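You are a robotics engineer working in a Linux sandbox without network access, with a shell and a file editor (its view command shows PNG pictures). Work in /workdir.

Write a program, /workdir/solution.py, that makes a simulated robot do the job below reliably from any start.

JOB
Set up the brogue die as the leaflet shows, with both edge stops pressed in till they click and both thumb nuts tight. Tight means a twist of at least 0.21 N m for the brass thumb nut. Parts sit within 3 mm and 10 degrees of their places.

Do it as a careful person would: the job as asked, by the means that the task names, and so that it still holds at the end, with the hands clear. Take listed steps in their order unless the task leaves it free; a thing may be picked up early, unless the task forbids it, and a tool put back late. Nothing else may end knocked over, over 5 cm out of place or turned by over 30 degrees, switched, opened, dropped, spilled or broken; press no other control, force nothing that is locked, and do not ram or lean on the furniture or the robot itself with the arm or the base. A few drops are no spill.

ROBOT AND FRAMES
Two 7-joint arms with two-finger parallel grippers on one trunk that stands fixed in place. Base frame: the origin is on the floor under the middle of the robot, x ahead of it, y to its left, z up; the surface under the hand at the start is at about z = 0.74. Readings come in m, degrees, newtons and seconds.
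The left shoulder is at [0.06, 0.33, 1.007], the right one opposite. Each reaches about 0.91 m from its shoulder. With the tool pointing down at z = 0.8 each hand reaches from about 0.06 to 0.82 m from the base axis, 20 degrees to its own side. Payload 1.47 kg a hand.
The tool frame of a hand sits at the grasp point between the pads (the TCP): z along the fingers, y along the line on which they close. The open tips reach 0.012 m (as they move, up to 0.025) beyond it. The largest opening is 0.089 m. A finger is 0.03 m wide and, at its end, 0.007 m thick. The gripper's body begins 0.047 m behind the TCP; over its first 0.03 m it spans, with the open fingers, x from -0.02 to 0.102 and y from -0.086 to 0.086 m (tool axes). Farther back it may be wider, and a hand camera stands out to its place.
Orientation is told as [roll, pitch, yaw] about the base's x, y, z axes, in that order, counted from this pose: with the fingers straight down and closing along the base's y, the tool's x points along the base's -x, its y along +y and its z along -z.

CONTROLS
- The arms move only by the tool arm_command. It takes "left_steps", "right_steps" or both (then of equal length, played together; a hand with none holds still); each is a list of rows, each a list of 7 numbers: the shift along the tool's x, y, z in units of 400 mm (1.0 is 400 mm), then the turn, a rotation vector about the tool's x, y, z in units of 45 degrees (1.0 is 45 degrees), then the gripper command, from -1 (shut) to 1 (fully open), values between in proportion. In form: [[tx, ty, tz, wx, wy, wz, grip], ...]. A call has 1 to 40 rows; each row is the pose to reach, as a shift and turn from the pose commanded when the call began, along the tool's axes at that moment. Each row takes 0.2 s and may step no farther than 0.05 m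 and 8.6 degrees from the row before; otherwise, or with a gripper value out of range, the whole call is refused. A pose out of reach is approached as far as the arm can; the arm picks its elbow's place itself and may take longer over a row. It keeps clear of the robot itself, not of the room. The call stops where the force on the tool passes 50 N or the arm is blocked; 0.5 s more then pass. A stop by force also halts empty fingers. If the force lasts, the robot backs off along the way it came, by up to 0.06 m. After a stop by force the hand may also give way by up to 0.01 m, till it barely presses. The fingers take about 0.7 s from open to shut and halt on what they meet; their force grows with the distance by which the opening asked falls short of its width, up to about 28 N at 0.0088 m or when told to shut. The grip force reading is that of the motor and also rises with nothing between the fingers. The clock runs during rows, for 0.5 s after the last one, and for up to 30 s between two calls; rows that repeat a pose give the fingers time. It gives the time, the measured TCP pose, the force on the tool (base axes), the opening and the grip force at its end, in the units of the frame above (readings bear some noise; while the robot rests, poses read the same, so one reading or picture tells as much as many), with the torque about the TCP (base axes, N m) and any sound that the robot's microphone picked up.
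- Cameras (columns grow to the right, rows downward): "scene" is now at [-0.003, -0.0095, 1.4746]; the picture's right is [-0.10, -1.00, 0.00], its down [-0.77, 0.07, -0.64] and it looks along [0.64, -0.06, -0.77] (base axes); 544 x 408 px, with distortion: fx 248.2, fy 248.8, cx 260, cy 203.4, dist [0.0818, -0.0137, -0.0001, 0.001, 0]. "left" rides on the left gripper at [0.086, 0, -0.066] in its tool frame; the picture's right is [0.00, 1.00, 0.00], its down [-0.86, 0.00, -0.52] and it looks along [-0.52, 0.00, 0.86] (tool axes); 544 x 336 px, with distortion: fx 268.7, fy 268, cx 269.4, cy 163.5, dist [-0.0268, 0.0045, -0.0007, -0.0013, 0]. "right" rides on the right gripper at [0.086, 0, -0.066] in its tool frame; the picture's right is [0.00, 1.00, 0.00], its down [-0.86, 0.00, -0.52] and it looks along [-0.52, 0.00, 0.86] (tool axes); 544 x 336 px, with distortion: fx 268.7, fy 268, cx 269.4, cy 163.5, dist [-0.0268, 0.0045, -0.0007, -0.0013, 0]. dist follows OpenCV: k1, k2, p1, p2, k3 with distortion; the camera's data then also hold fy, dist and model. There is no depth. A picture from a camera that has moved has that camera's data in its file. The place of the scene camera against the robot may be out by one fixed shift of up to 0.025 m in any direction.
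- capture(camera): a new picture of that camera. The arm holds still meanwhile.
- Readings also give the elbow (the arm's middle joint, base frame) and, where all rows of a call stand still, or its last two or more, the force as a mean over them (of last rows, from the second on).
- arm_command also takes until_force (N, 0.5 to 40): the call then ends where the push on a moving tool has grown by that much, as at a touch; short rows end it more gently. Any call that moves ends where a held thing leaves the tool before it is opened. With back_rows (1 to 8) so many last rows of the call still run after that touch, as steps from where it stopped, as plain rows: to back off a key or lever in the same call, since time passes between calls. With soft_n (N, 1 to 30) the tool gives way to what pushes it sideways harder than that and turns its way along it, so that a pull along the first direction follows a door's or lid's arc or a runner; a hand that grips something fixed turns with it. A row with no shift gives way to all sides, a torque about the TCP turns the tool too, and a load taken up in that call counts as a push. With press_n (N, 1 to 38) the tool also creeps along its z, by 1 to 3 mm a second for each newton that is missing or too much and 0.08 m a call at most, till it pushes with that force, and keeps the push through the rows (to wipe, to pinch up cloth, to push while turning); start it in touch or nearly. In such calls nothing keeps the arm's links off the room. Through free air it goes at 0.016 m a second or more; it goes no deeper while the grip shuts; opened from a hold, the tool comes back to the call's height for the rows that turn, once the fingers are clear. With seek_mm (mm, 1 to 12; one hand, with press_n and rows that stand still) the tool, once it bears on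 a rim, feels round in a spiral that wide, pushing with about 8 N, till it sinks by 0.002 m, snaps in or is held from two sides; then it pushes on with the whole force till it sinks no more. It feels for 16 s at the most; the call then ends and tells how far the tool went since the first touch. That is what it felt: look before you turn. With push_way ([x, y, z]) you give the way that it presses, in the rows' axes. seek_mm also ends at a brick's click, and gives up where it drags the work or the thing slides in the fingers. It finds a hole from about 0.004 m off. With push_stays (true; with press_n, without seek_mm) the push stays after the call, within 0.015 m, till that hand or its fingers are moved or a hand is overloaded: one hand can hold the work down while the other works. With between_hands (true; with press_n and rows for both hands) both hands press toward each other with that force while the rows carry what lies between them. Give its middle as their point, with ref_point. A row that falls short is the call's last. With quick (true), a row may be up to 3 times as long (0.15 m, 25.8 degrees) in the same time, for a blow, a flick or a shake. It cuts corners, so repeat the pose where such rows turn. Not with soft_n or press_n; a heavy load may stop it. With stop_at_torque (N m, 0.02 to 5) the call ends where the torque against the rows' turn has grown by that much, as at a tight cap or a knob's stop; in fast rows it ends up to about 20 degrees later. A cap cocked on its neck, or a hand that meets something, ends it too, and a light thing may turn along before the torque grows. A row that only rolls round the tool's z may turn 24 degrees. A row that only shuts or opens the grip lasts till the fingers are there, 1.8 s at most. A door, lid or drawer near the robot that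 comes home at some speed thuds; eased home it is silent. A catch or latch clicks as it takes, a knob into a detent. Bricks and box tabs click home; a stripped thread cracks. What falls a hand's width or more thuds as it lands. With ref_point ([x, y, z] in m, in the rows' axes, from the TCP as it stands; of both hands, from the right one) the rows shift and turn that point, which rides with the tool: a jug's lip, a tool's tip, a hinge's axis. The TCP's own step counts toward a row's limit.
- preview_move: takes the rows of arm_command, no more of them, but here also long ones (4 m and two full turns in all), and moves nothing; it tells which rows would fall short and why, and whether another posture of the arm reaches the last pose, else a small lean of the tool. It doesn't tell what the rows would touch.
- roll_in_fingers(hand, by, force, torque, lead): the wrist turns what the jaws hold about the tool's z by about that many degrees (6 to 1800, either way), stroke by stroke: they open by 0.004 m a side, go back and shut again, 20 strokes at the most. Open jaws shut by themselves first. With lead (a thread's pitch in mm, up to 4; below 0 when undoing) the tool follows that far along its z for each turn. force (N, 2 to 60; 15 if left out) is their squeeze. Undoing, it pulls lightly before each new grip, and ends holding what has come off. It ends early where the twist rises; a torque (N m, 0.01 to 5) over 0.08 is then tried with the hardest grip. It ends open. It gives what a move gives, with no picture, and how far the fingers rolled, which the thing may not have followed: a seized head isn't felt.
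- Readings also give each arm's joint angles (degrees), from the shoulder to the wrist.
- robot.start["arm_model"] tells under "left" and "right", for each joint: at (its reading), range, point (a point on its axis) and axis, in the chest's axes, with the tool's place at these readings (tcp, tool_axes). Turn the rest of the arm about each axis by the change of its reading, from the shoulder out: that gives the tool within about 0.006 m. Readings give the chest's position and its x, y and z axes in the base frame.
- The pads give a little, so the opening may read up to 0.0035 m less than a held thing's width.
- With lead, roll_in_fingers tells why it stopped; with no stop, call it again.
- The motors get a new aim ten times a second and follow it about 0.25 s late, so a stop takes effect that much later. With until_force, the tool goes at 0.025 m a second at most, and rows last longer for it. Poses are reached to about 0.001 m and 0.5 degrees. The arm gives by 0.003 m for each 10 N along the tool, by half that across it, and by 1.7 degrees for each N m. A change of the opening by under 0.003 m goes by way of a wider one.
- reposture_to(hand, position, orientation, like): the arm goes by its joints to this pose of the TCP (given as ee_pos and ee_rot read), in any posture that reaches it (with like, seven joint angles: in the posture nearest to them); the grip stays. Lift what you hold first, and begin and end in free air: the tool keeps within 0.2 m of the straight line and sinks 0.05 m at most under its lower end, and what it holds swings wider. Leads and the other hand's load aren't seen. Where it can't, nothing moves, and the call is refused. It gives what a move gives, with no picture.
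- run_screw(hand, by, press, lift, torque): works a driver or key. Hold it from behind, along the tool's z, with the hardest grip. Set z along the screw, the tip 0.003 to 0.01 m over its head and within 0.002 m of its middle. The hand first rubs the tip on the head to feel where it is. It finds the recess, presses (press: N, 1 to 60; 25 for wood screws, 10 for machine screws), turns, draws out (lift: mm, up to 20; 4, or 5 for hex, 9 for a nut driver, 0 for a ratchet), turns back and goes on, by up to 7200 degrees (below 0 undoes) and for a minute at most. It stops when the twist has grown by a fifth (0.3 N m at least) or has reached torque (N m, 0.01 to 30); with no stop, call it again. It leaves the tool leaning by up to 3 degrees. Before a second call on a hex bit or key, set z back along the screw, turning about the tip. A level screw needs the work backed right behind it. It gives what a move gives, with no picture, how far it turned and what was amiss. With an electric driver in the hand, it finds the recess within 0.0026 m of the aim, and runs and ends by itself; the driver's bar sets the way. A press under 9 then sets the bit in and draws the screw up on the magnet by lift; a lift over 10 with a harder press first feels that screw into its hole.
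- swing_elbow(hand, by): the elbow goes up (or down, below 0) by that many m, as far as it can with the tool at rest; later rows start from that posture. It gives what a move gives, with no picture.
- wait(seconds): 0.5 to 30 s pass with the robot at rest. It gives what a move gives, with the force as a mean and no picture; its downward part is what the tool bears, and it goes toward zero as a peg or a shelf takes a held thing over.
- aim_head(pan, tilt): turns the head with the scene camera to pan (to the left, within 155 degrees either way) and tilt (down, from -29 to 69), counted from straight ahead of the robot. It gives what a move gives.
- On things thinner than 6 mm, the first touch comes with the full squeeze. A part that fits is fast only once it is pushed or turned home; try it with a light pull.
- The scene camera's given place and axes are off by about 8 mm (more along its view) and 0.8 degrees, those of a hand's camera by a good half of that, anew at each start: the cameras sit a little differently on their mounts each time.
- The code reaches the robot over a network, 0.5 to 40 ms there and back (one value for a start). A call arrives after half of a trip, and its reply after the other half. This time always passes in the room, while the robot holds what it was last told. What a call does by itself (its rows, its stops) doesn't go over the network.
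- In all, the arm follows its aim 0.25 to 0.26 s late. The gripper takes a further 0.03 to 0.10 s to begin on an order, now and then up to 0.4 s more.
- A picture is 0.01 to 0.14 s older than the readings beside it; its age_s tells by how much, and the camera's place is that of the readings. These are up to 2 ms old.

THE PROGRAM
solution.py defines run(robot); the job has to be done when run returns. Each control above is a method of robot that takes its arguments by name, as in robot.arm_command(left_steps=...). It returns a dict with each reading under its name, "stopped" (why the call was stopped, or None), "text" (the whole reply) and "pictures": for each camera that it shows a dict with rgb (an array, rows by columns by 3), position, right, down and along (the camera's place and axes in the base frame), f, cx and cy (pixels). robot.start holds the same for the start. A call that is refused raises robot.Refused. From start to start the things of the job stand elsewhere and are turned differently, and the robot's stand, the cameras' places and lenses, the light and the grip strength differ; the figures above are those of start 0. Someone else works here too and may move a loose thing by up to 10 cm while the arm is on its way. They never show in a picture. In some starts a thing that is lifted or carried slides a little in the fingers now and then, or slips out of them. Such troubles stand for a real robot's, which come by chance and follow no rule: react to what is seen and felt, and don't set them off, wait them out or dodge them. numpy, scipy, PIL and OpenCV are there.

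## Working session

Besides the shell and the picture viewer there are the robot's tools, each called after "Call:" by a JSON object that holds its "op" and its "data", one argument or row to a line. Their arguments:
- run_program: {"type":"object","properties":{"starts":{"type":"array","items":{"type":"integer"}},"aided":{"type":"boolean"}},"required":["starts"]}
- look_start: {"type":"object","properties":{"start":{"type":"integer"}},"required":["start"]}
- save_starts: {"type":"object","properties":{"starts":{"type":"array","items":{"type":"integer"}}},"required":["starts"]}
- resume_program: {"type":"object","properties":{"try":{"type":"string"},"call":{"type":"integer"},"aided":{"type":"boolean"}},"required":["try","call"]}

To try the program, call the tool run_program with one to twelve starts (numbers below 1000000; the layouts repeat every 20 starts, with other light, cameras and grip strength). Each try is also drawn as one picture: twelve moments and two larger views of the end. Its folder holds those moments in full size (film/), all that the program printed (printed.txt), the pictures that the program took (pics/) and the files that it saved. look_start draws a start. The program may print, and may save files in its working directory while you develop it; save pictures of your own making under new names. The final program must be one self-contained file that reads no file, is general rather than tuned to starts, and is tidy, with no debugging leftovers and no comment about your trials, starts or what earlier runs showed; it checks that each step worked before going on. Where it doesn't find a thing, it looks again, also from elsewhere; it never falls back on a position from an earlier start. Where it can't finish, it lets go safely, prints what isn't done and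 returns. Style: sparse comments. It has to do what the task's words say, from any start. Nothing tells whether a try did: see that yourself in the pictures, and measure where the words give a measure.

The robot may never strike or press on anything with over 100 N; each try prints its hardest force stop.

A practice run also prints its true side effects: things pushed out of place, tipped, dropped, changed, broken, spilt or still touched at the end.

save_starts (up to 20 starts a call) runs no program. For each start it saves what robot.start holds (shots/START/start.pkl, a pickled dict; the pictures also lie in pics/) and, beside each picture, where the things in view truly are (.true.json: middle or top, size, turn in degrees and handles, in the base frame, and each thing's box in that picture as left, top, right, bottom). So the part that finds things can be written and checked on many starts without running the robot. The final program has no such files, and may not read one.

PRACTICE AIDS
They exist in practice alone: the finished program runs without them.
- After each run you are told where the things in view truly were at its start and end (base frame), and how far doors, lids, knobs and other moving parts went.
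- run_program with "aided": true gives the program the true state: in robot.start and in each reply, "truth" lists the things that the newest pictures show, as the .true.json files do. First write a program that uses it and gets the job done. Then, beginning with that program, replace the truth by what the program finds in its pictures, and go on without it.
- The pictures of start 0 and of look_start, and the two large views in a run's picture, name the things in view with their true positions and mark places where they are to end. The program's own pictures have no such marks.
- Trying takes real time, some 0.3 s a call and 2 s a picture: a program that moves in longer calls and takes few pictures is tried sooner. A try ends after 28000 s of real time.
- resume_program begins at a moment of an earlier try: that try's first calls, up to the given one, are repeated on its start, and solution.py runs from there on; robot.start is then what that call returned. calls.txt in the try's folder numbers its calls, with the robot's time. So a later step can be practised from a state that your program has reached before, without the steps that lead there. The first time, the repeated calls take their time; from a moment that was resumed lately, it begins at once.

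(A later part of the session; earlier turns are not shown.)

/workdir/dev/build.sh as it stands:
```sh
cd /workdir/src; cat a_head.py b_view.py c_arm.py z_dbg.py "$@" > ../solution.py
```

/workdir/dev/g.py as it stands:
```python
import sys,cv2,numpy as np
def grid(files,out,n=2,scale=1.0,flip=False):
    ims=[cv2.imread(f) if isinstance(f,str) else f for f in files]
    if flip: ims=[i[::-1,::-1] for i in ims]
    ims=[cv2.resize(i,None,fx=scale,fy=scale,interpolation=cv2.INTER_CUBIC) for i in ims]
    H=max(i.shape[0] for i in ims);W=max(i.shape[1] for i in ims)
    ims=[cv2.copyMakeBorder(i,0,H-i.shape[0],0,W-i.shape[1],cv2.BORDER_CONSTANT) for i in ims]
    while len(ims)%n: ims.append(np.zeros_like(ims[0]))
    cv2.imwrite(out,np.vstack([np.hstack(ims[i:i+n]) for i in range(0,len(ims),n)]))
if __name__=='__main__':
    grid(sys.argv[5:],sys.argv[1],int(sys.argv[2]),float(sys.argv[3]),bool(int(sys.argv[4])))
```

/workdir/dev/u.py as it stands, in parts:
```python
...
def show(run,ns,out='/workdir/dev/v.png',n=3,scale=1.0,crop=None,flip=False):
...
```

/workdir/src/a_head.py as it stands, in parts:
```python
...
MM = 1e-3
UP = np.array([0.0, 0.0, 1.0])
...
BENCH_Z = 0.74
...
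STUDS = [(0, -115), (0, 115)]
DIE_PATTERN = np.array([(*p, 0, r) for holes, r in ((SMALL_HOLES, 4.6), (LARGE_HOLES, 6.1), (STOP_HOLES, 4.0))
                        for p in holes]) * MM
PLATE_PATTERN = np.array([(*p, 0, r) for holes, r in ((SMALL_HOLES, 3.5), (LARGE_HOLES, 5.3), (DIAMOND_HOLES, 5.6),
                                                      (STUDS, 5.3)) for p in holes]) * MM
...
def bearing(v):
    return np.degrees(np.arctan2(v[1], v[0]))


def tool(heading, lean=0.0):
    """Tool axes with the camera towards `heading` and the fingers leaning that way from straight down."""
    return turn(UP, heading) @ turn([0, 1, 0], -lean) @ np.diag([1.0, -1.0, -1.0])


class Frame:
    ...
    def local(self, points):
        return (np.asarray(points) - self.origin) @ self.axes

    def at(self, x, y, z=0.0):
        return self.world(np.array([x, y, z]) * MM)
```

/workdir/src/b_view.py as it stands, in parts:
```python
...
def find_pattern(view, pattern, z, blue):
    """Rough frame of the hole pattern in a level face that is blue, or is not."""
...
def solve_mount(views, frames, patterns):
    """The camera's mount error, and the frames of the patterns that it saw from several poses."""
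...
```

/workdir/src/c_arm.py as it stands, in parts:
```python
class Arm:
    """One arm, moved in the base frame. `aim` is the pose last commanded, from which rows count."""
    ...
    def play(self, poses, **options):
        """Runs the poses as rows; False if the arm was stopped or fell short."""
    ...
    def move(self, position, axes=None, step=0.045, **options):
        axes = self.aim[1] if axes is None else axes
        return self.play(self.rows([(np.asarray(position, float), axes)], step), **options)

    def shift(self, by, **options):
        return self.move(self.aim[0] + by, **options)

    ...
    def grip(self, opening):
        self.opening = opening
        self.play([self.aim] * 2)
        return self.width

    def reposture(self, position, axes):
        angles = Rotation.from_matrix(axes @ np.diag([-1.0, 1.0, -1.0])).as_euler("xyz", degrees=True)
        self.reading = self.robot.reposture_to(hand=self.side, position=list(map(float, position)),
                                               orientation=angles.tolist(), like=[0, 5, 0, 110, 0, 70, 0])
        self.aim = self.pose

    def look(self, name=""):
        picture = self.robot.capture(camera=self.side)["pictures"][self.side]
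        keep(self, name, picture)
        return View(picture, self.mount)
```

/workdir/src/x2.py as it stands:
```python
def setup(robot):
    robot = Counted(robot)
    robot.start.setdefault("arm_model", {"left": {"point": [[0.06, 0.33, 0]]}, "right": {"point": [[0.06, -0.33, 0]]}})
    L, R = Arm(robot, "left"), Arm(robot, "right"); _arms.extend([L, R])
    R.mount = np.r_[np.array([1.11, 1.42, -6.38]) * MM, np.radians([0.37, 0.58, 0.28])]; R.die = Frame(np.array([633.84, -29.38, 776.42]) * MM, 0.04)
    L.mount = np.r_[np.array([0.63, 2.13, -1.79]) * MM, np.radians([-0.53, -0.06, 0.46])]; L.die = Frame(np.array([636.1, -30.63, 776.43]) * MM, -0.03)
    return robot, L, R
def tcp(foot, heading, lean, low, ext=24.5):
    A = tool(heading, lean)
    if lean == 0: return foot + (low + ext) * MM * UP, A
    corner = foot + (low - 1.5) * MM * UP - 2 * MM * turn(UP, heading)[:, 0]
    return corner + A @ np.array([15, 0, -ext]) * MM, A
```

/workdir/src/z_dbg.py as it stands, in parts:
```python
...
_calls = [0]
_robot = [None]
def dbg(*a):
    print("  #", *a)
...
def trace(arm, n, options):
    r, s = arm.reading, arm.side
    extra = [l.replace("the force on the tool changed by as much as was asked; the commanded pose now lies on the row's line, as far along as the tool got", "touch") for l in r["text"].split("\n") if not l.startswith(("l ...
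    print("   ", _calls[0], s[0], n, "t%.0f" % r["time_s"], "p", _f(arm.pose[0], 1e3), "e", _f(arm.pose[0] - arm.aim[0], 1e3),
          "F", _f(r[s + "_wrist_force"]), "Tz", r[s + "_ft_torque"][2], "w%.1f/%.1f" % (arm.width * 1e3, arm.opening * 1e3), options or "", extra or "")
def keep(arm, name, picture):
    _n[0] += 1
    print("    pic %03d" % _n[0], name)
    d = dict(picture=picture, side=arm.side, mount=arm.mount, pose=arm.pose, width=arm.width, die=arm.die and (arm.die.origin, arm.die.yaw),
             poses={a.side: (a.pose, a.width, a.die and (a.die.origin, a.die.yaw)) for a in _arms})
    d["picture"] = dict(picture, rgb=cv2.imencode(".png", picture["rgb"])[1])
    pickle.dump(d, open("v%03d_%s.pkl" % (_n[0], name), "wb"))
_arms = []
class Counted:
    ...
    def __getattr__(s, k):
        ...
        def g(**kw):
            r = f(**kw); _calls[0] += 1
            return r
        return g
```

```bash
cd /workdir; ls runs/008_start0 runs/007_start0 | head -150; cat runs/008_start0/printed.txt | cut -c1-170 | head -120
```

```text
runs/007_start0:
calls.txt
film
film.png
pics
printed.txt
solution.py
v001_survey.pkl
v002_cal.pkl
v003_cal.pkl
v004_cal.pkl
v005_cal.pkl
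v006_cal.pkl
v007_cal.pkl
v008_cal.pkl
v009_survey.pkl
v010_cal.pkl
v011_cal.pkl
v012_cal.pkl
v013_cal.pkl
v014_cal.pkl
v015_cal.pkl
v016_cal.pkl
v017_pre.pkl
v018_grasp.pkl
v019_carried.pkl
v020_hover.pkl
v021_miss.pkl
v022_done.pkl
v023_pre.pkl
v024_grasp.pkl
v025_carried.pkl
v026_hover.pkl
v027_miss.pkl
v028_done.pkl
v029_pre.pkl
v030_grasp.pkl
v031_carried.pkl
v032_hover.pkl
v033_done.pkl
v034_pre.pkl
v035_grasp.pkl
v036_carried.pkl
v037_hover.pkl
v038_miss.pkl
v039_done.pkl
v040_pre.pkl
v041_grasp.pkl
v042_carried.pkl
v043_hover.pkl
v044_done.pkl
v045_pre.pkl
v046_grasp.pkl
v047_carried.pkl
v048_hover.pkl
v049_miss.pkl
v050_done.pkl
v051_pre.pkl
v052_grasp.pkl
v053_carried.pkl
v054_hover.pkl
v055_done.pkl
v056_pre.pkl
v057_grasp.pkl
v058_carried.pkl
v059_hover.pkl
v060_miss.pkl
v061_done.pkl
v062_pre.pkl
v063_grasp.pkl
v064_carried.pkl
v065_hover.pkl
v066_miss.pkl
v067_done.pkl
v068_pre.pkl
v069_grasp.pkl
v070_carried.pkl
v071_hover.pkl
v072_miss.pkl
v073_done.pkl
v074_pre.pkl
v075_grasp.pkl
v076_carried.pkl
v077_hover.pkl
v078_done.pkl
v079_pre.pkl
v080_grasp.pkl
v081_carried.pkl
v082_hover.pkl
v083_miss.pkl
v084_done.pkl

runs/008_start0:
calls.txt
film
film.png
pics
printed.txt
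solution.py
v001_pre.pkl
v002_hover.pkl
v003_in.pkl
v004_done.pkl
v005_pre.pkl
v006_hover.pkl
v007_in.pkl
v008_done.pkl
v009_pre.pkl
v010_hover.pkl
v011_done.pkl
v012_pre.pkl
v013_hover.pkl
v014_done.pkl
v015_pre.pkl
v016_grasp.pkl
v017_hover.pkl
v018_in.pkl
v019_done.pkl
v020_top.pkl
['stopped', 'text', 'time_s', 'left_ee_pos', 'left_ee_rot', 'left_wrist_force', 'left_ft_torque', 'left_grip_width', 'left_grip_force', 'left_joint angles', 'left_elbow',
    1 r 6 t431 p 681.2,-257.2,888.6 e 1.0,0.1,1.1 F -0.1,-0.3,0.7 Tz -0.02 w25.7/26.0  
    2 r 1 t432 p 680.9,-256.8,851.9 e 0.7,0.5,-0.6 F -0.3,-0.7,-0.5 Tz 0.02 w25.7/26.0  
    pic 001 pre
    4 r 8 t434 p 679.6,-256.8,817.3 e -0.6,0.5,-0.2 F 0.5,0.8,0.3 Tz 0.03 w25.7/26.0 {'until_force': 5} 
    5 r 2 t435 p 679.6,-257.0,817.2 e -0.6,0.3,-0.3 F -0.2,-0.1,-1.0 Tz -0.02 w12.8/0.0  
    6 r 6 t437 p 679.2,-257.1,842.2 e -1.0,0.2,-0.3 F 0.8,-0.9,0.2 Tz 0.01 w12.8/0.0  
    7 r 3 t438 p 679.7,-257.5,892.0 e -0.5,-0.2,-0.5 F 0.3,-0.5,0.0 Tz 0.0 w12.8/0.0  
    8 r 7 t441 p 672.6,36.1,889.9 e 0.6,-0.5,0.4 F 0.1,0.0,-0.4 Tz 0.01 w12.8/0.0  
    9 r 4 t442 p 672.0,36.0,842.0 e -0.0,-0.6,-0.5 F 0.0,-0.1,0.0 Tz 0.03 w12.8/0.0  
    pic 002 hover
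    11 r 2 t443 p 671.9,36.4,839.1 e -0.1,-0.2,0.1 F -0.6,-0.5,0.3 Tz 0.03 w12.8/0.0  
    12 r 2 t444 p 672.2,36.3,834.8 e 0.2,-0.3,-0.7 F -0.6,-0.7,0.6 Tz -0.02 w12.8/0.0  
    13 r 2 t445 p 672.2,36.0,832.0 e 0.2,-0.6,0.0 F -0.4,-0.3,0.5 Tz 0.04 w12.8/0.0  
    14 r 2 t446 p 672.4,36.1,829.1 e 0.4,-0.5,0.6 F -0.7,-0.2,1.7 Tz 0.0 w12.8/0.0  
    15 r 2 t447 p 671.9,35.9,827.8 e -0.1,-0.7,2.8 F -2.2,-1.6,5.5 Tz -0.01 w12.8/0.0  ['heard: snap']
    pic 003 in
    17 r 3 t448 p 671.8,35.7,827.8 e -0.1,-0.2,-1.5 F 1.9,1.5,-1.4 Tz -0.04 w12.8/0.0  
    18 r 1 t449 p 671.8,35.7,827.8 e -0.1,-0.2,-3.0 F 3.8,3.9,-4.5 Tz 0.07 w12.8/0.0  
    19 r 2 t450 p 671.8,35.7,827.7 e -0.1,-0.2,-3.1 F -0.1,0.5,0.3 Tz 0.0 w21.3/22.0  
    20 r 3 t452 p 671.5,36.0,879.0 e -0.5,-0.6,-0.5 F 0.5,0.2,-0.2 Tz 0.01 w21.3/22.0  
    pic 004 done
    22 r 8 t455 p 680.7,-319.5,888.3 e 0.4,1.8,0.8 F 0.1,0.1,1.3 Tz 0.02 w25.7/26.0  
    23 r 1 t456 p 680.6,-321.4,853.1 e 0.3,-0.1,0.6 F 0.9,-0.2,-0.6 Tz 0.02 w25.7/26.0  
    pic 005 pre
    25 r 8 t458 p 680.8,-321.6,817.0 e 0.5,-0.3,-0.5 F 0.4,-0.8,0.2 Tz -0.01 w25.7/26.0 {'until_force': 5} 
    26 r 2 t460 p 680.8,-321.5,817.2 e 0.5,-0.2,-0.3 F 0.2,-1.0,0.1 Tz 0.0 w12.8/0.0  
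    27 r 6 t461 p 679.9,-321.5,842.6 e -0.4,-0.2,0.1 F 0.5,0.1,-0.3 Tz -0.01 w12.8/0.0  
    28 r 3 t462 p 680.3,-322.2,892.6 e 0.0,-0.9,0.1 F -0.6,1.0,0.3 Tz 0.01 w12.8/0.0  
    29 r 6 t464 p 671.9,-94.7,888.3 e -0.2,0.7,-1.2 F -0.6,0.0,0.3 Tz -0.03 w12.8/0.0  
    30 r 4 t466 p 670.8,-94.4,842.0 e -1.3,1.0,-0.5 F 1.1,0.0,0.0 Tz -0.01 w12.8/0.0  
    pic 006 hover
    32 r 8 t468 p 672.8,-96.0,827.9 e 0.7,-0.6,6.4 F -0.2,-1.8,8.9 Tz -0.04 w12.8/0.0 {'until_force': 30} ['heard: snap']
    pic 007 in
    34 r 1 t469 p 672.8,-96.0,827.9 e 0.0,0.0,-1.5 F -0.6,-1.2,7.7 Tz 0.0 w12.8/0.0  
    35 r 1 t470 p 672.8,-96.0,827.9 e 0.0,0.0,-3.0 F 0.1,-2.8,5.2 Tz -0.03 w12.8/0.0  
    36 r 2 t471 p 672.8,-96.0,827.9 e 0.0,0.0,-3.0 F 0.0,0.0,0.2 Tz 0.01 w21.7/22.0  
    37 r 3 t472 p 671.4,-95.2,873.3 e -0.7,0.2,-6.2 F 0.0,0.5,0.4 Tz 0.01 w21.7/22.0  
    pic 008 done
    39 r 7 t474 p 481.2,-295.8,882.5 e 0.3,0.6,-0.4 F 0.2,-0.1,-0.4 Tz -0.02 w35.5/36.0  
    40 r 2 t475 p 480.9,-296.6,828.0 e 0.0,-0.2,0.1 F 0.4,0.2,0.2 Tz 0.0 w35.5/36.0  
    pic 009 pre
    42 r 8 t478 p 481.3,-296.7,792.5 e 0.4,-0.3,-0.4 F 0.5,-0.1,-0.5 Tz 0.02 w35.5/36.0 {'until_force': 5} 
    43 r 2 t479 p 481.3,-296.7,792.4 e 0.4,-0.3,-0.5 F -0.6,-1.4,-0.3 Tz 0.01 w20.5/0.0  
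    44 r 5 t480 p 480.7,-297.3,893.0 e -0.2,-0.9,0.1 F -0.6,0.0,0.6 Tz -0.03 w20.5/0.0  
    45 r 10 t484 p 632.8,86.9,890.8 e -1.0,1.3,-0.1 F -0.3,0.6,-0.2 Tz 0.02 w20.5/0.0  
    46 r 2 t485 p 633.5,85.8,867.9 e -0.3,0.2,-1.0 F -0.1,0.4,-0.3 Tz -0.01 w20.5/0.0  
    pic 010 hover
    48 r 8 t488 p 633.6,85.9,837.6 e -0.2,0.3,-0.3 F 1.2,-0.2,0.8 Tz -0.01 w20.5/0.0 {'until_force': 8} 
    49 r 2 t489 p 633.5,85.9,837.4 e -0.3,0.3,-0.5 F -0.1,0.0,-0.4 Tz -0.02 w26.7/27.0  
    50 r 3 t490 p 632.8,84.8,884.7 e -1.0,-0.8,-1.2 F -0.5,-0.1,-0.3 Tz 0.01 w26.7/27.0  
    pic 011 done
    52 r 10 t493 p 726.8,-352.8,884.4 e -0.1,1.6,1.5 F 0.6,-0.2,1.4 Tz -0.03 w35.5/36.0  
    53 r 2 t494 p 726.7,-354.3,829.2 e -0.2,0.1,1.3 F -0.1,-0.3,0.6 Tz 0.0 w35.5/36.0  
    pic 012 pre
    55 r 8 t496 p 728.0,-354.1,793.4 e 1.1,0.3,0.5 F -0.4,0.0,0.0 Tz 0.02 w35.5/36.0 {'until_force': 5} 
    56 r 2 t497 p 728.0,-354.1,793.4 e 1.1,0.3,0.5 F 0.1,0.5,-0.4 Tz 0.0 w20.8/0.0  
    57 r 5 t499 p 727.3,-354.3,893.2 e 0.4,0.1,0.3 F -0.4,-0.3,-0.4 Tz 0.0 w20.8/0.0  
    58 r 6 t501 p 634.1,-145.3,890.6 e 0.2,-0.9,-0.3 F -0.3,0.4,0.6 Tz -0.01 w20.8/0.0  
    59 r 2 t502 p 634.6,-144.6,868.5 e 0.7,-0.2,-0.4 F 0.1,-0.6,-0.7 Tz -0.01 w20.8/0.0  
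    pic 013 hover
    61 r 8 t504 p 634.4,-144.2,851.5 e 0.5,0.2,13.6 F 0.0,-0.6,1.1 Tz 0.0 w20.8/0.0 {'until_force': 8} ['stopped in row 7 (right hand): touch']
    62 r 2 t505 p 634.4,-144.2,851.4 e 0.0,0.0,-0.1 F 0.6,-0.4,-0.1 Tz 0.01 w26.8/27.0  
    63 r 2 t506 p 633.2,-144.6,885.0 e -0.7,-0.2,-0.9 F 0.3,-0.4,0.2 Tz -0.01 w26.8/27.0  
    pic 014 done
    65 r 12 t509 p 513.2,-29.8,883.2 e -0.6,-0.3,0.2 F -0.2,-0.4,1.2 Tz -0.02 w74.5/75.0  
    66 r 2 t510 p 514.0,-28.8,818.6 e 0.2,0.7,0.6 F 0.5,-0.8,1.0 Tz 0.02 w74.5/75.0  
    pic 015 pre
    68 r 8 t512 p 513.5,-29.3,783.0 e -0.3,0.2,-0.0 F 0.0,-0.1,0.2 Tz 0.0 w74.5/75.0 {'until_force': 5} 
    69 r 2 t514 p 513.1,-29.5,783.1 e -0.7,-0.0,0.1 F -1.1,-0.5,0.6 Tz 0.03 w56.0/0.0  
    pic 016 grasp
    71 r 5 t516 p 512.8,-29.4,872.3 e -1.0,0.1,-0.7 F 0.7,0.2,-3.4 Tz -0.04 w56.0/0.0  
    72 r 3 t517 p 513.0,-29.3,872.5 e -0.8,0.2,-0.5 F -0.4,-0.3,-2.3 Tz 0.02 w56.0/0.0  
    73 r 5 t518 p 632.4,-29.3,859.8 e -1.4,0.1,-1.2 F -0.3,-0.5,-3.0 Tz -0.01 w56.0/0.0  
    74 r 4 t520 p 633.5,-29.7,847.9 e -0.3,-0.3,-1.1 F -0.3,-0.1,-2.9 Tz 0.01 w56.0/0.0  
    pic 017 hover
    76 r 10 t522 p 634.4,-29.5,822.9 e 0.6,-0.1,2.9 F 0.4,-0.8,2.9 Tz -0.04 w56.0/0.0 {'until_force': 8} 
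    pic 018 in
    78 r 1 t523 p 634.4,-29.4,822.9 e 0.6,-0.0,2.9 F 0.8,-1.0,2.2 Tz -0.1 w56.0/0.0 {'until_force': 12} 
    79 r 2 t525 p 634.4,-29.4,822.9 e 0.6,-0.0,2.9 F 0.6,-0.1,0.1 Tz -0.04 w65.5/66.0  
    80 r 4 t526 p 633.1,-29.8,886.5 e -0.7,-0.4,0.5 F -0.1,0.2,0.2 Tz 0.02 w65.5/66.0  
    pic 019 done
    82 r 12 t530 p 572.6,-29.0,866.3 e -1.2,0.4,-0.1 F 0.0,-0.9,0.3 Tz -0.01 w65.5/66.0  
    pic 020 top
```

View /workdir/start0/pics/000_scene.png

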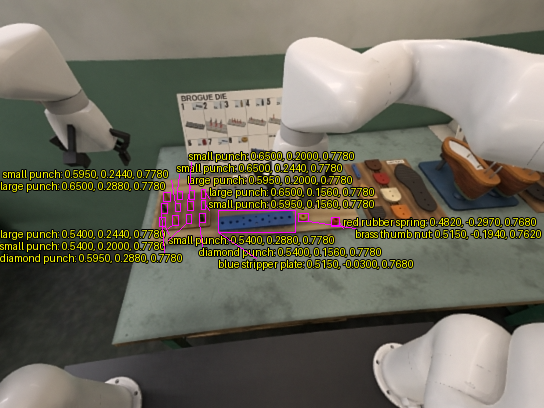

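```bash
cd /workdir/dev; python3 -c "
from u import *
show('008',[2,4,6,10,13,14,17,19,20],n=3)
"
```

```text
(no output)
```

View /workdir/dev/v.png

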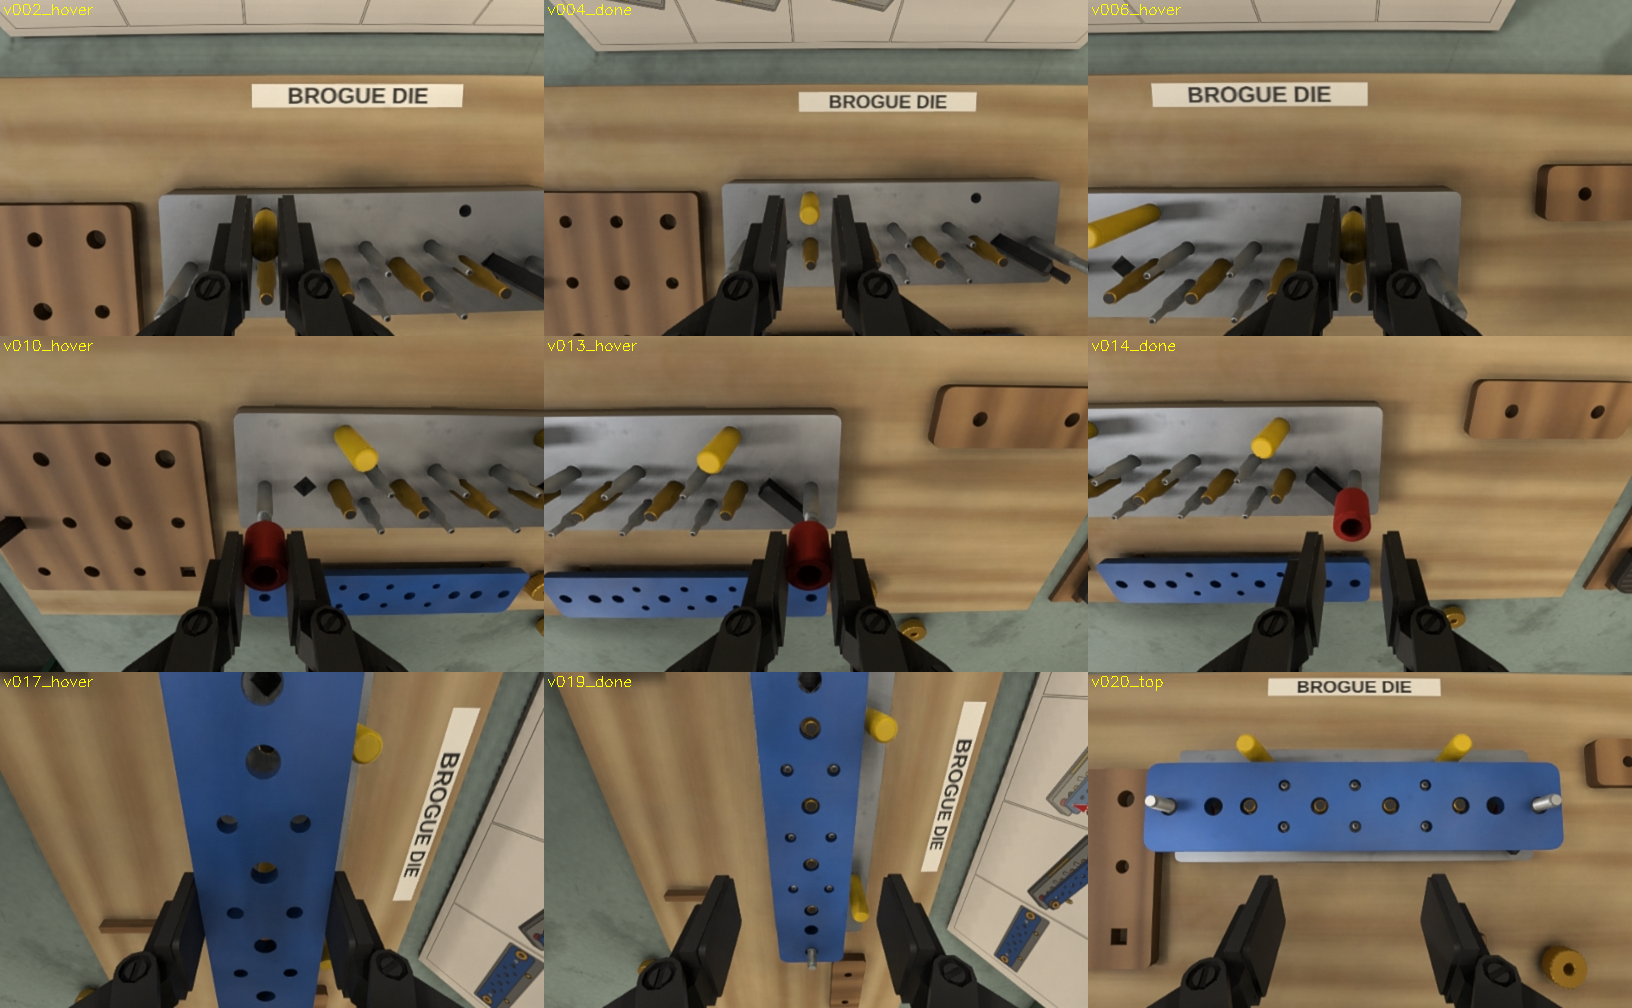

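```bash
cd /workdir/src; cat > x4.py <<'EOF'
def truth(robot, names=("nut",)):
    r = robot.capture(camera="right")
    keep(_arms[1], "t", r["pictures"]["right"])
    t = r.get("truth")
    print("TRUTH", [x for x in t if any(n in str(x.get("name")) for n in names)] if isinstance(t, list) else t)
def roll(R, **kw):
    R.reading = R.robot.roll_in_fingers(hand=R.side, **kw)
    print("ROLL", kw); trace(R, 0, None); print(R.reading["right_joint angles"], R.reading["right_ee_rot"], [k for k in R.reading if not k.startswith(("left", "right"))])
    R.aim = R.pose
def run(robot):
    robot, L, R = setup(robot)
    for a in (L, R):
        a.move([0.48, a.sign * 0.33, 1.05])
        a.reposture([0.45, a.sign * 0.33, 1.03], tool(0))
    D = R.die
    for src, dst in (((0.482, -0.297, 0.754), STUDS[1]), ((0.728, -0.355, 0.754), STUDS[0])):
        p, A = tcp(np.array(src) + [-0.0011, 0.0006, 0.0004], 0, 0, 14)
        R.opening = 36 * MM
        R.move(p + 90 * MM * UP, A); R.move(p, step=0.02)
        R.grip(0)
        R.move(p + 100 * MM * UP)
        q, A = tcp(D.at(*dst, 51), 0, 0, 14)
        R.move(q + 25 * MM * UP, A)
        R.move(q + 3 * MM * UP, A, step=0.012)
        R.move(q - 12 * MM * UP, step=4 * MM)
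        R.grip(27 * MM)
        R.move(q + 20 * MM * UP, A, step=0.02)
    p, A = tcp(D.at(-120, 0, -12), 90, 0, -3, 21.6)
    R.opening = 75 * MM
    R.move(p + 100 * MM * UP, A); R.move(p, step=0.02)
    R.grip(0)
    R.move(p + 90 * MM * UP, step=0.03)
    q, A = tcp(D.at(0, 0, 51), 90, 0, -3, 21.6)
    R.move(q + 15 * MM * UP, A, step=0.03)
    R.move(q + 3 * MM * UP, A, step=0.004)
    R.move(q - 24 * MM * UP, step=3 * MM)
    R.grip(66 * MM)
    R.move(q + 40 * MM * UP, A, step=0.02)
    for src, dst, h in (((0.515, -0.194, 0.754), STUDS[0], 0), ((0.427, -0.267, 0.740), STUDS[1], 0)):
        p, A = tcp(np.array(src) + [-0.0011, 0.0006, 0.0004], h, 0, 6)
        R.opening = 46 * MM
        R.move(p + 130 * MM * UP, A); R.move(p + 30 * MM * UP, A)
        truth(robot)
        R.move(p, step=5 * MM, until_force=5)
        R.grip(0)
        R.move(p + 110 * MM * UP, step=0.03)
        q, A = tcp(D.at(*dst, 51), h, 0, 6)
        R.move(q + 20 * MM * UP, A)
        R.move(q + 3 * MM * UP, A, step=0.006)
        truth(robot)
        R.move(q - 12 * MM * UP, step=2 * MM, until_force=4)
        print(R.reading["text"])
        truth(robot)
        roll(R, by=360, lead=1.5, torque=0.3)
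        print(R.reading["text"])
        truth(robot)
        for _ in range(3):
            roll(R, by=1200, lead=1.5, torque=0.3)
            truth(robot)
            if "tight" in R.reading["text"] or R.reading["stopped"]: break
        R.opening = 46 * MM
        R.shift(40 * MM * UP)
        truth(robot)
EOF
sh ../dev/build.sh x2.py x4.py
```

```text
(no output)
```

Call:
{"op": "run_program", "data": {
  "starts": [0],
  "aided": true
}}

```text
start 0: the program ran to its end; ended at 264 s after 67 calls; force stops 0; side effects: none; picture: runs/009_start0/film.png
truly, at the start (base frame, m): large punch middle [0.54, 0.244, 0.778], turned -90.0 degrees; large punch middle [0.595, 0.2, 0.778], turned -90.0 degrees; large punch middle [0.65, 0.288, 0.778], turned -90.0 degrees; large punch middle [0.65, 0.156, 0.778], turned -90.0 degrees; small punch middle [0.54, 0.288, 0.778], turned -90.0 degrees; small punch middle [0.54, 0.2, 0.778], turned -90.0 degrees; small punch middle [0.595, 0.244, 0.778], turned -90.0 degrees; small punch middle [0.595, 0.156, 0.778], turned -90.0 degrees; small punch middle [0.65, 0.244, 0.778], turned -90.0 degrees; small punch middle [0.65, 0.2, 0.778], turned -90.0 degrees; diamond punch middle [0.54, 0.156, 0.778], turned -90.0 degrees; diamond punch middle [0.595, 0.288, 0.778], turned -90.0 degrees; blue stripper plate middle [0.515, -0.03, 0.768], turned -90.0 degrees; red rubber spring middle [0.482, -0.297, 0.768], turned 78.0 degrees; brass thumb nut middle [0.515, -0.194, 0.762], turned 61.0 degrees; yellow edge stop middle [0.68, -0.258, 0.781], turned -90.0 degrees
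truly, at the end (base frame, m): large punch middle [0.54, 0.244, 0.778], turned -90.0 degrees; large punch middle [0.595, 0.2, 0.778], turned -90.0 degrees; large punch middle [0.65, 0.288, 0.778], turned -90.0 degrees; large punch middle [0.65, 0.156, 0.778], turned -90.0 degrees; small punch middle [0.54, 0.288, 0.778], turned -90.0 degrees; small punch middle [0.54, 0.2, 0.778], turned -90.0 degrees; small punch middle [0.595, 0.244, 0.778], turned -90.0 degrees; small punch middle [0.595, 0.156, 0.778], turned -90.0 degrees; small punch middle [0.65, 0.244, 0.778], turned -90.0 degrees; small punch middle [0.65, 0.2, 0.778], turned -90.0 degrees; diamond punch middle [0.54, 0.156, 0.778], turned -90.0 degrees; diamond punch middle [0.595, 0.288, 0.778], turned -90.0 degrees; blue stripper plate middle [0.634, -0.03, 0.808], turned -90.0 degrees; yellow edge stop middle [0.68, -0.258, 0.781], turned -90.0 degrees; brass thumb nut middle [0.635, 0.086, 0.82], turned -146.0 degrees; yellow edge stop middle [0.68, -0.322, 0.781], turned -90.0 degrees
4]
right_ft_torque: [0.03, -0.04, -0.04]
right_grip_width: 0.0449
right_grip_force: 0.0
right_joint angles: [32.6, 61.1, 8.2, 43.2, -7.4, 75.9, 38.3]
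right_elbow: [0.2915, -0.1741, 1.1025]
chest position: [0.0001, -0.0001, 1.0071]
chest axes: [[1.0, 0.0, 0.0], [0.0, 1.0, 0.0], [0.0, 0.0, 1.0]]
head pan, tilt: [-5.5, 50.2]
fingers rolled: 360.0
strokes: 4
    pic 010 t
TRUTH [{'name': 'brass thumb nut', 'centre': [0.782, -0.161, 0.754], 'size': [0.03, 0.03, 0.016], 'yaw': 177.0, 'tilt': 90, 'foot_top_z': [0.736, 0.773]}, {'name': 'brass thumb nut', 'centre': [0.635, 0.086, 0.826], 'size': [0.03, 0.03, 0.016], 'yaw': -122.0, 'tilt': 0, 'foot_top_z': [0.818, 0.834]}]
ROLL {'by': 1200, 'lead': 1.5, 'torque': 0.3}
    62 r 0 t196 p 634.5,86.1,845.9 e 0.3,0.0,-2.7 F 0.5,0.5,-0.2 Tz -0.04 w44.9/0.0  ['fingers rolled: 1020.0', 'strokes: 7']
[42.4, 60.8, -15.3, 45.3, 13.4, 74.6, 151.6] [-0.7, -0.4, 59.8] ['stopped', 'text', 'time_s', 'chest position', 'chest axes', 'head pan, tilt', 'fingers rolled', 'strokes', 'truth', 'pictures']
    pic 011 t
TRUTH [{'name': 'brass thumb nut', 'centre': [0.782, -0.161, 0.754], 'size': [0.03, 0.03, 0.016], 'yaw': 177.0, 'tilt': 90, 'foot_top_z': [0.736, 0.773]}, {'name': 'brass thumb nut', 'centre': [0.635, 0.086, 0.823], 'size': [0.03, 0.03, 0.016], 'yaw': -62.0, 'tilt': 0, 'foot_top_z': [0.815, 0.831]}]
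ROLL {'by': 1200, 'lead': 1.5, 'torque': 0.3}
    64 r 0 t262 p 634.6,86.1,842.3 e 0.1,0.0,-3.6 F -0.1,0.5,-0.7 Tz -0.01 w45.8/0.0  ['fingers rolled: 810.0', 'strokes: 7', 'stopped: the twist at the wrist rose to the torque asked for']
[34.3, 59.2, 4.4, 47.6, -5.1, 72.2, 21.9] [0.6, 1.4, -163.8] ['stopped', 'text', 'time_s', 'chest position', 'chest axes', 'head pan, tilt', 'fingers rolled', 'strokes', 'truth', 'pictures']
    pic 012 t
TRUTH [{'name': 'brass thumb nut', 'centre': [0.782, -0.161, 0.754], 'size': [0.03, 0.03, 0.016], 'yaw': 177.0, 'tilt': 90, 'foot_top_z': [0.736, 0.773]}, {'name': 'brass thumb nut', 'centre': [0.635, 0.086, 0.82], 'size': [0.03, 0.03, 0.016], 'yaw': -146.0, 'tilt': 0, 'foot_top_z': [0.812, 0.828]}]
    66 r 1 t264 p 634.6,85.9,879.9 e 0.0,-0.2,-2.4 F -0.1,-0.5,0.2 Tz -0.03 w45.8/46.0  
    pic 013 t
TRUTH [{'name': 'brass thumb nut', 'centre': [0.782, -0.161, 0.754], 'size': [0.03, 0.03, 0.016], 'yaw': 177.0, 'tilt': 90, 'foot_top_z': [0.736, 0.773]}, {'name': 'brass thumb nut', 'centre': [0.635, 0.086, 0.82], 'size': [0.03, 0.03, 0.016], 'yaw': -146.0, 'tilt': 0, 'foot_top_z': [0.812, 0.828]}]
```

```bash
cd /workdir; grep -v -E "^(left_|right_|chest|head|time_s|\[)" runs/009_start0/printed.txt | sed -n '26,100p' | cut -c1-330; cd dev;  python3 -c "
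from u import *
show('009',[1,2,3,4,5,8,9,10,13],n=3)
"
```

```text
    28 r 4 t46 p 633.5,-29.8,849.7 e -0.3,-0.4,0.7 F 0.2,0.0,-2.9 Tz 0.02 w56.2/0.0  
    29 r 10 t49 p 634.4,-29.5,823.8 e 0.6,-0.1,1.8 F 3.9,2.3,-3.8 Tz 0.05 w56.2/0.0  
    30 r 2 t51 p 634.4,-29.6,823.5 e 0.6,-0.2,1.5 F 0.2,0.1,0.0 Tz 0.0 w66.5/66.0  
    31 r 4 t52 p 633.3,-28.9,887.5 e -0.5,0.5,1.5 F -0.2,0.1,0.4 Tz 0.01 w66.5/66.0  
    32 r 12 t56 p 512.6,-193.4,915.9 e -1.3,0.0,1.0 F -0.7,-0.4,1.0 Tz 0.02 w45.4/46.0  
    33 r 3 t57 p 513.4,-192.6,815.5 e -0.5,0.8,0.6 F 0.0,0.8,0.0 Tz -0.01 w45.4/46.0  
    pic 001 t
TRUTH [{'name': 'brass thumb nut', 'centre': [0.515, -0.194, 0.762], 'size': [0.03, 0.03, 0.016], 'yaw': 61.0, 'tilt': 0, 'foot_top_z': [0.754, 0.77]}, {'name': 'brass thumb nut', 'centre': [0.427, -0.267, 0.748], 'size': [0.03, 0.03, 0.016], 'yaw': -122.0, 'tilt': 0, 'foot_top_z': [0.74, 0.756]}]
    35 r 7 t59 p 513.3,-193.6,785.5 e -0.6,-0.2,0.6 F -0.6,0.2,0.0 Tz 0.05 w45.4/46.0 {'until_force': 5} 
    36 r 2 t60 p 513.5,-192.8,785.3 e -0.4,0.6,0.4 F -1.1,-0.6,-0.4 Tz 0.01 w30.2/0.0  
    37 r 4 t61 p 514.1,-192.4,895.0 e 0.2,1.0,0.1 F 1.5,0.4,-0.1 Tz 0.07 w30.2/0.0  
    38 r 3 t62 p 633.3,-145.1,878.4 e -0.6,-0.7,0.5 F -0.3,-0.5,-0.3 Tz 0.01 w30.2/0.0  
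    39 r 3 t64 p 633.1,-144.1,862.4 e -0.8,0.3,1.5 F 0.2,0.5,-0.9 Tz 0.0 w30.2/0.0  
    pic 002 t
TRUTH [{'name': 'brass thumb nut', 'centre': [0.635, -0.144, 0.839], 'size': [0.03, 0.03, 0.016], 'yaw': 61.0, 'tilt': 0, 'foot_top_z': [0.831, 0.847]}]
    41 r 8 t65 p 633.4,-144.0,858.5 e -0.5,0.4,12.6 F 0.8,0.4,0.7 Tz 0.0 w30.2/0.0 {'until_force': 4} ['stopped in row 5 (right hand): touch']
right joints allow a turn about the tool's z of: [180.0, -220.0]
stopped in row 5 (right hand): the force on the tool changed by as much as was asked; the commanded pose now lies on the row's line, as far along as the tool got
    pic 003 t
TRUTH [{'name': 'brass thumb nut', 'centre': [0.635, -0.144, 0.835], 'size': [0.03, 0.03, 0.016], 'yaw': 61.0, 'tilt': 0, 'foot_top_z': [0.827, 0.843]}]
ROLL {'by': 360, 'lead': 1.5, 'torque': 0.3}
    43 r 0 t86 p 633.4,-144.7,863.1 e 0.0,-0.7,4.6 F -0.1,0.1,-0.9 Tz -0.02 w0.0/0.0  ['fingers rolled: 160.0', 'strokes: 2', 'stopped: the grip shut on nothing']
fingers rolled: 160.0
strokes: 2
stopped: the grip shut on nothing
    pic 004 t
TRUTH [{'name': 'brass thumb nut', 'centre': [0.782, -0.161, 0.754], 'size': [0.03, 0.03, 0.016], 'yaw': 177.0, 'tilt': 90, 'foot_top_z': [0.736, 0.773]}]
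ROLL {'by': 1200, 'lead': 1.5, 'torque': 0.3}
    45 r 0 t88 p 633.4,-144.7,863.1 e 0.0,0.0,0.0 F 0.0,-0.5,-0.1 Tz 0.03 w0.0/0.0  ['fingers rolled: 0.0', 'strokes: 0', 'stopped: the jaws are shut, and hold nothing']
    pic 005 t
TRUTH [{'name': 'brass thumb nut', 'centre': [0.782, -0.161, 0.754], 'size': [0.03, 0.03, 0.016], 'yaw': 177.0, 'tilt': 90, 'foot_top_z': [0.736, 0.773]}]
    47 r 1 t89 p 633.6,-144.9,903.7 e 0.2,-0.2,0.6 F 0.2,-0.3,0.4 Tz 0.0 w45.8/46.0  
    pic 006 t
TRUTH [{'name': 'brass thumb nut', 'centre': [0.782, -0.161, 0.754], 'size': [0.03, 0.03, 0.016], 'yaw': 177.0, 'tilt': 90, 'foot_top_z': [0.736, 0.773]}]
    49 r 6 t92 p 427.6,-266.0,899.9 e 1.7,0.4,-1.0 F -0.2,-0.5,0.0 Tz -0.01 w45.8/46.0  
    50 r 3 t93 p 427.4,-265.5,799.1 e 1.5,0.9,-1.8 F 0.1,0.0,0.3 Tz 0.0 w45.8/46.0  
    pic 007 t
TRUTH [{'name': 'brass thumb nut', 'centre': [0.782, -0.161, 0.754], 'size': [0.03, 0.03, 0.016], 'yaw': 177.0, 'tilt': 90, 'foot_top_z': [0.736, 0.773]}, {'name': 'brass thumb nut', 'centre': [0.427, -0.267, 0.748], 'size': [0.03, 0.03, 0.016], 'yaw': -122.0, 'tilt': 0, 'foot_top_z': [0.74, 0.756]}]
    52 r 7 t96 p 427.1,-265.3,769.9 e 1.2,1.1,-1.0 F 0.1,1.1,0.1 Tz -0.03 w45.8/46.0 {'until_force': 5} 
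    53 r 2 t97 p 426.2,-265.3,769.9 e 0.3,1.1,-1.0 F 0.1,0.2,-0.6 Tz -0.01 w29.9/0.0  
    54 r 4 t98 p 425.9,-266.1,880.2 e 0.0,0.3,-0.7 F 0.1,-0.8,-0.9 Tz 0.03 w29.9/0.0  
    55 r 10 t101 p 633.7,86.6,879.5 e -0.1,1.0,1.6 F -0.4,-0.4,-1.0 Tz -0.02 w29.9/0.0  
    56 r 3 t102 p 634.2,86.0,862.1 e 0.4,0.4,1.2 F 0.2,0.3,-0.7 Tz -0.02 w29.9/0.0  
    pic 008 t
TRUTH [{'name': 'brass thumb nut', 'centre': [0.782, -0.161, 0.754], 'size': [0.03, 0.03, 0.016], 'yaw': 177.0, 'tilt': 90, 'foot_top_z': [0.736, 0.773]}, {'name': 'brass thumb nut', 'centre': [0.635, 0.086, 0.84], 'size': [0.03, 0.03, 0.016], 'yaw': -122.0, 'tilt': 0, 'foot_top_z': [0.832, 0.848]}]
    58 r 8 t104 p 634.0,86.1,849.7 e 0.2,0.5,3.8 F -0.2,-0.2,0.0 Tz -0.02 w29.9/0.0 {'until_force': 4} ['stopped in row 8 (right hand): touch']
right joints allow a turn about the tool's z of: [140.0, -220.0]
stopped in row 8 (right hand): the force on the tool changed by as much as was asked; the commanded pose now lies on the row's line, as far along as the tool got
    pic 009 t
TRUTH [{'name': 'brass thumb nut', 'centre': [0.782, -0.161, 0.754], 'size': [0.03, 0.03, 0.016], 'yaw': 177.0, 'tilt': 90, 'foot_top_z': [0.736, 0.773]}, {'name': 'brass thumb nut', 'centre': [0.635, 0.086, 0.827], 'size': [0.03, 0.03, 0.016], 'yaw': -122.0, 'tilt': 0, 'foot_top_z': [0.819, 0.835]}]
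ROLL {'by': 360, 'lead': 1.5, 'torque': 0.3}
    60 r 0 t133 p 634.2,86.1,848.6 e 0.2,0.0,-1.1 F 0.1,-0.2,-0.4 Tz -0.04 w44.9/0.0  ['fingers rolled: 360.0', 'strokes: 4']
fingers rolled: 360.0
strokes: 4
    pic 010 t
TRUTH [{'name': 'brass thumb nut', 'centre': [0.782, -0.161, 0.754], 'size': [0.03, 0.03, 0.016], 'yaw': 177.0, 'tilt': 90, 'foot_top_z': [0.736, 0.773]}, {'name': 'brass thumb nut', 'centre': [0.635, 0.086, 0.826], 'size': [0.03, 0.03, 0.016], 'yaw': -122.0, 'tilt': 0, 'foot_top_z': [0.818, 0.834]}]
ROLL {'by': 1200, 'lead': 1.5, 'torque': 0.3}
    62 r 0 t196 p 634.5,86.1,845.9 e 0.3,0.0,-2.7 F 0.5,0.5,-0.2 Tz -0.04 w44.9/0.0  ['fingers rolled: 1020.0', 'strokes: 7']
    pic 011 t
TRUTH [{'name': 'brass thumb nut', 'centre': [0.782, -0.161, 0.754], 'size': [0.03, 0.03, 0.016], 'yaw': 177.0, 'tilt': 90, 'foot_top_z': [0.736, 0.773]}, {'name': 'brass thumb nut', 'centre': [0.635, 0.086, 0.823], 'size': [0.03, 0.03, 0.016], 'yaw': -62.0, 'tilt': 0, 'foot_top_z': [0.815, 0.831]}]
ROLL {'by': 1200, 'lead': 1.5, 'torque': 0.3}
    64 r 0 t262 p 634.6,86.1,842.3 e 0.1,0.0,-3.6 F -0.1,0.5,-0.7 Tz -0.01 w45.8/0.0  ['fingers rolled: 810.0', 'strokes: 7', 'stopped: the twist at the wrist rose to the torque asked for']
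    pic 012 t
TRUTH [{'name': 'brass thumb nut', 'centre': [0.782, -0.161, 0.754], 'size': [0.03, 0.03, 0.016], 'yaw': 177.0, 'tilt': 90, 'foot_top_z': [0.736, 0.773]}, {'name': 'brass thumb nut', 'centre': [0.635, 0.086, 0.82], 'size': [0.03, 0.03, 0.016], 'yaw': -146.0, 'tilt': 0, 'foot_top_z': [0.812, 0.828]}]
    66 r 1 t264 p 634.6,85.9,879.9 e 0.0,-0.2,-2.4 F -0.1,-0.5,0.2 Tz -0.03 w45.8/46.0  
    pic 013 t
TRUTH [{'name': 'brass thumb nut', 'centre': [0.782, -0.161, 0.754], 'size': [0.03, 0.03, 0.016], 'yaw': 177.0, 'tilt': 90, 'foot_top_z': [0.736, 0.773]}, {'name': 'brass thumb nut', 'centre': [0.635, 0.086, 0.82], 'size': [0.03, 0.03, 0.016], 'yaw': -146.0, 'tilt': 0, 'foot_top_z': [0.812, 0.828]}]
```

View /workdir/dev/v.png

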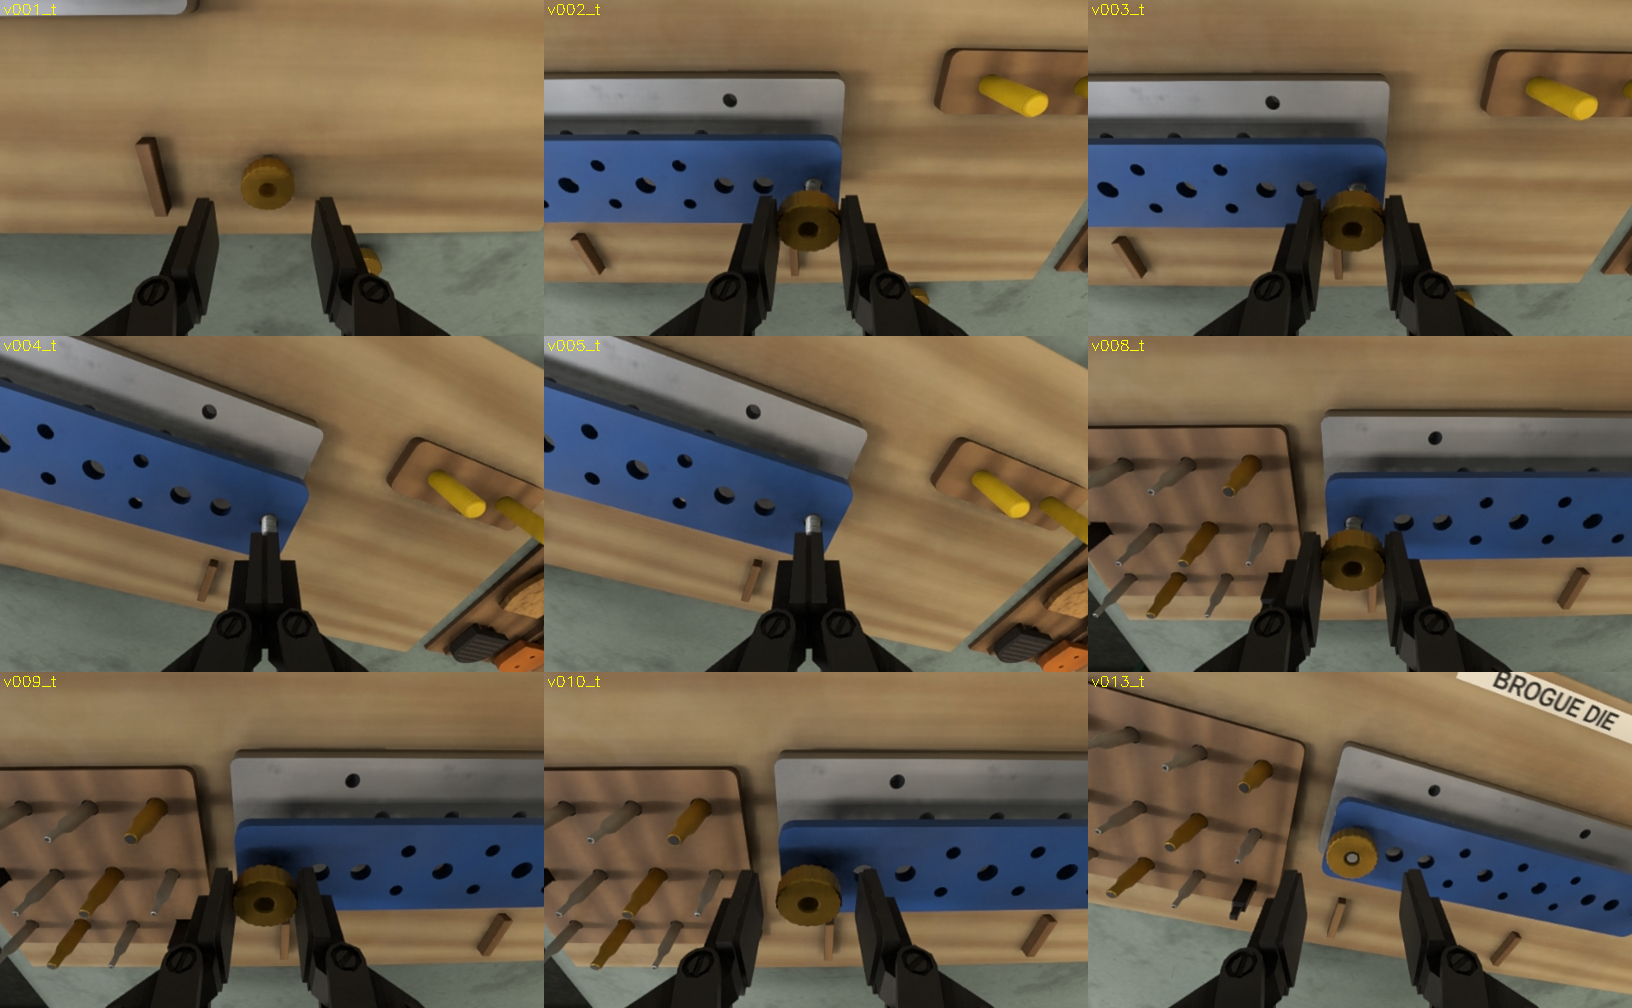

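```bash
cd /workdir/src; python3 - <<'EOF'
import re
s=open('c_arm.py').read()
s=s.replace('''        picture = self.robot.capture(camera=self.side)["pictures"][self.side]
        keep(self, name, picture)
''','''        picture = self.robot.capture(camera=self.side)["pictures"][self.side]
        keep(self, name, picture)
''')
s=open('z_dbg.py').read()
s=s.replace('''d = dict(picture=picture,''','''d = dict(truth=_truth[0], picture=picture,''')
s=s.replace('''_robot = [None]''','''_truth = [None]''')
s=s.replace('''r = f(**kw); _calls[0] += 1''','''r = f(**kw); _calls[0] += 1
            if k == "capture": _truth[0] = r.get("truth")''')
open('z_dbg.py','w').write(s)
EOF
cat > x5.py <<'EOF'
def calibrate(arm):
    arm.move([0.50, arm.sign * 0.02 - 0.04, 1.0], tool(0, 25))
    view = arm.look("survey")
    die = find_pattern(view, DIE_PATTERN, BENCH_Z + 36 * MM, False)
    plate = find_pattern(view, PLATE_PATTERN, BENCH_Z + 32 * MM, True)
    dbg(die and (die.origin, die.yaw), plate and (plate.origin, plate.yaw))
    views = [view]
    own = bearing(die.origin - arm.shoulder)
    for x, y, z, heading, lean in ((-30, 0, 90, die.yaw, 40), (-40, 10, 85, own - arm.sign * 35, 35), (-110, 0, 80, own - arm.sign * 80, 10), (-130, 30, 85, own, 10), (-110, 30, 80, own + arm.sign * 75, 15),
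                                   (-110, 40, 85, own + arm.sign * 140, 0)):
        rows = arm.rows([(die.at(x, arm.sign * y, z), tool(heading, lean))])
        arm.play(rows + rows[-1:])
        views.append(arm.look("cal"))
    arm.mount, (arm.die, arm.plate) = solve_mount(views, [die, plate], [(DIE_PATTERN, False), (PLATE_PATTERN, True)])
    arm.move(arm.aim[0] + 0.08 * UP, tool(arm.sign * 60))
    arm.move([0.45, arm.sign * 0.33, 1.0], tool(0))

def run(robot):
    robot = Counted(robot)
    L, R = Arm(robot, "left"), Arm(robot, "right"); _arms.extend([L, R])
    for a in (L, R):
        a.move([0.48, a.sign * 0.33, 1.05])
        a.reposture([0.45, a.sign * 0.33, 1.03], tool(0))
    calibrate(R)
    D = R.die
    things = {}
    for x, y in ((-60, 0), (-60, -250)):
        R.move(D.at(x, y, 250), tool(0, 30))
        R.look("scan")
        for t in _truth[0]:
            if "nut" in t["name"] or "spring" in t["name"]: things[(t["name"], *t["centre"])] = t
    for x, y in ((-170, -250),):
        R.move(D.at(x, y, 250), tool(0, 20))
        R.look("scan")
        for t in _truth[0]:
            if "nut" in t["name"] or "spring" in t["name"]: things[(t["name"], *t["centre"])] = t
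    for t in things.values():
        c = np.array(t["centre"])
        h = bearing(c - R.shoulder)
        R.move(c + [0, 0, 0.17], tool(h * 0.5, 35)); R.look("near")
    R.move([0.45, -0.33, 1.0], tool(0))
    for t in things.values(): print(t["name"], np.round(D.local(t["centre"]) * 1e3), t["tilt"], t["yaw"])
EOF
sh ../dev/build.sh x5.py
```

```text
(no output)
```

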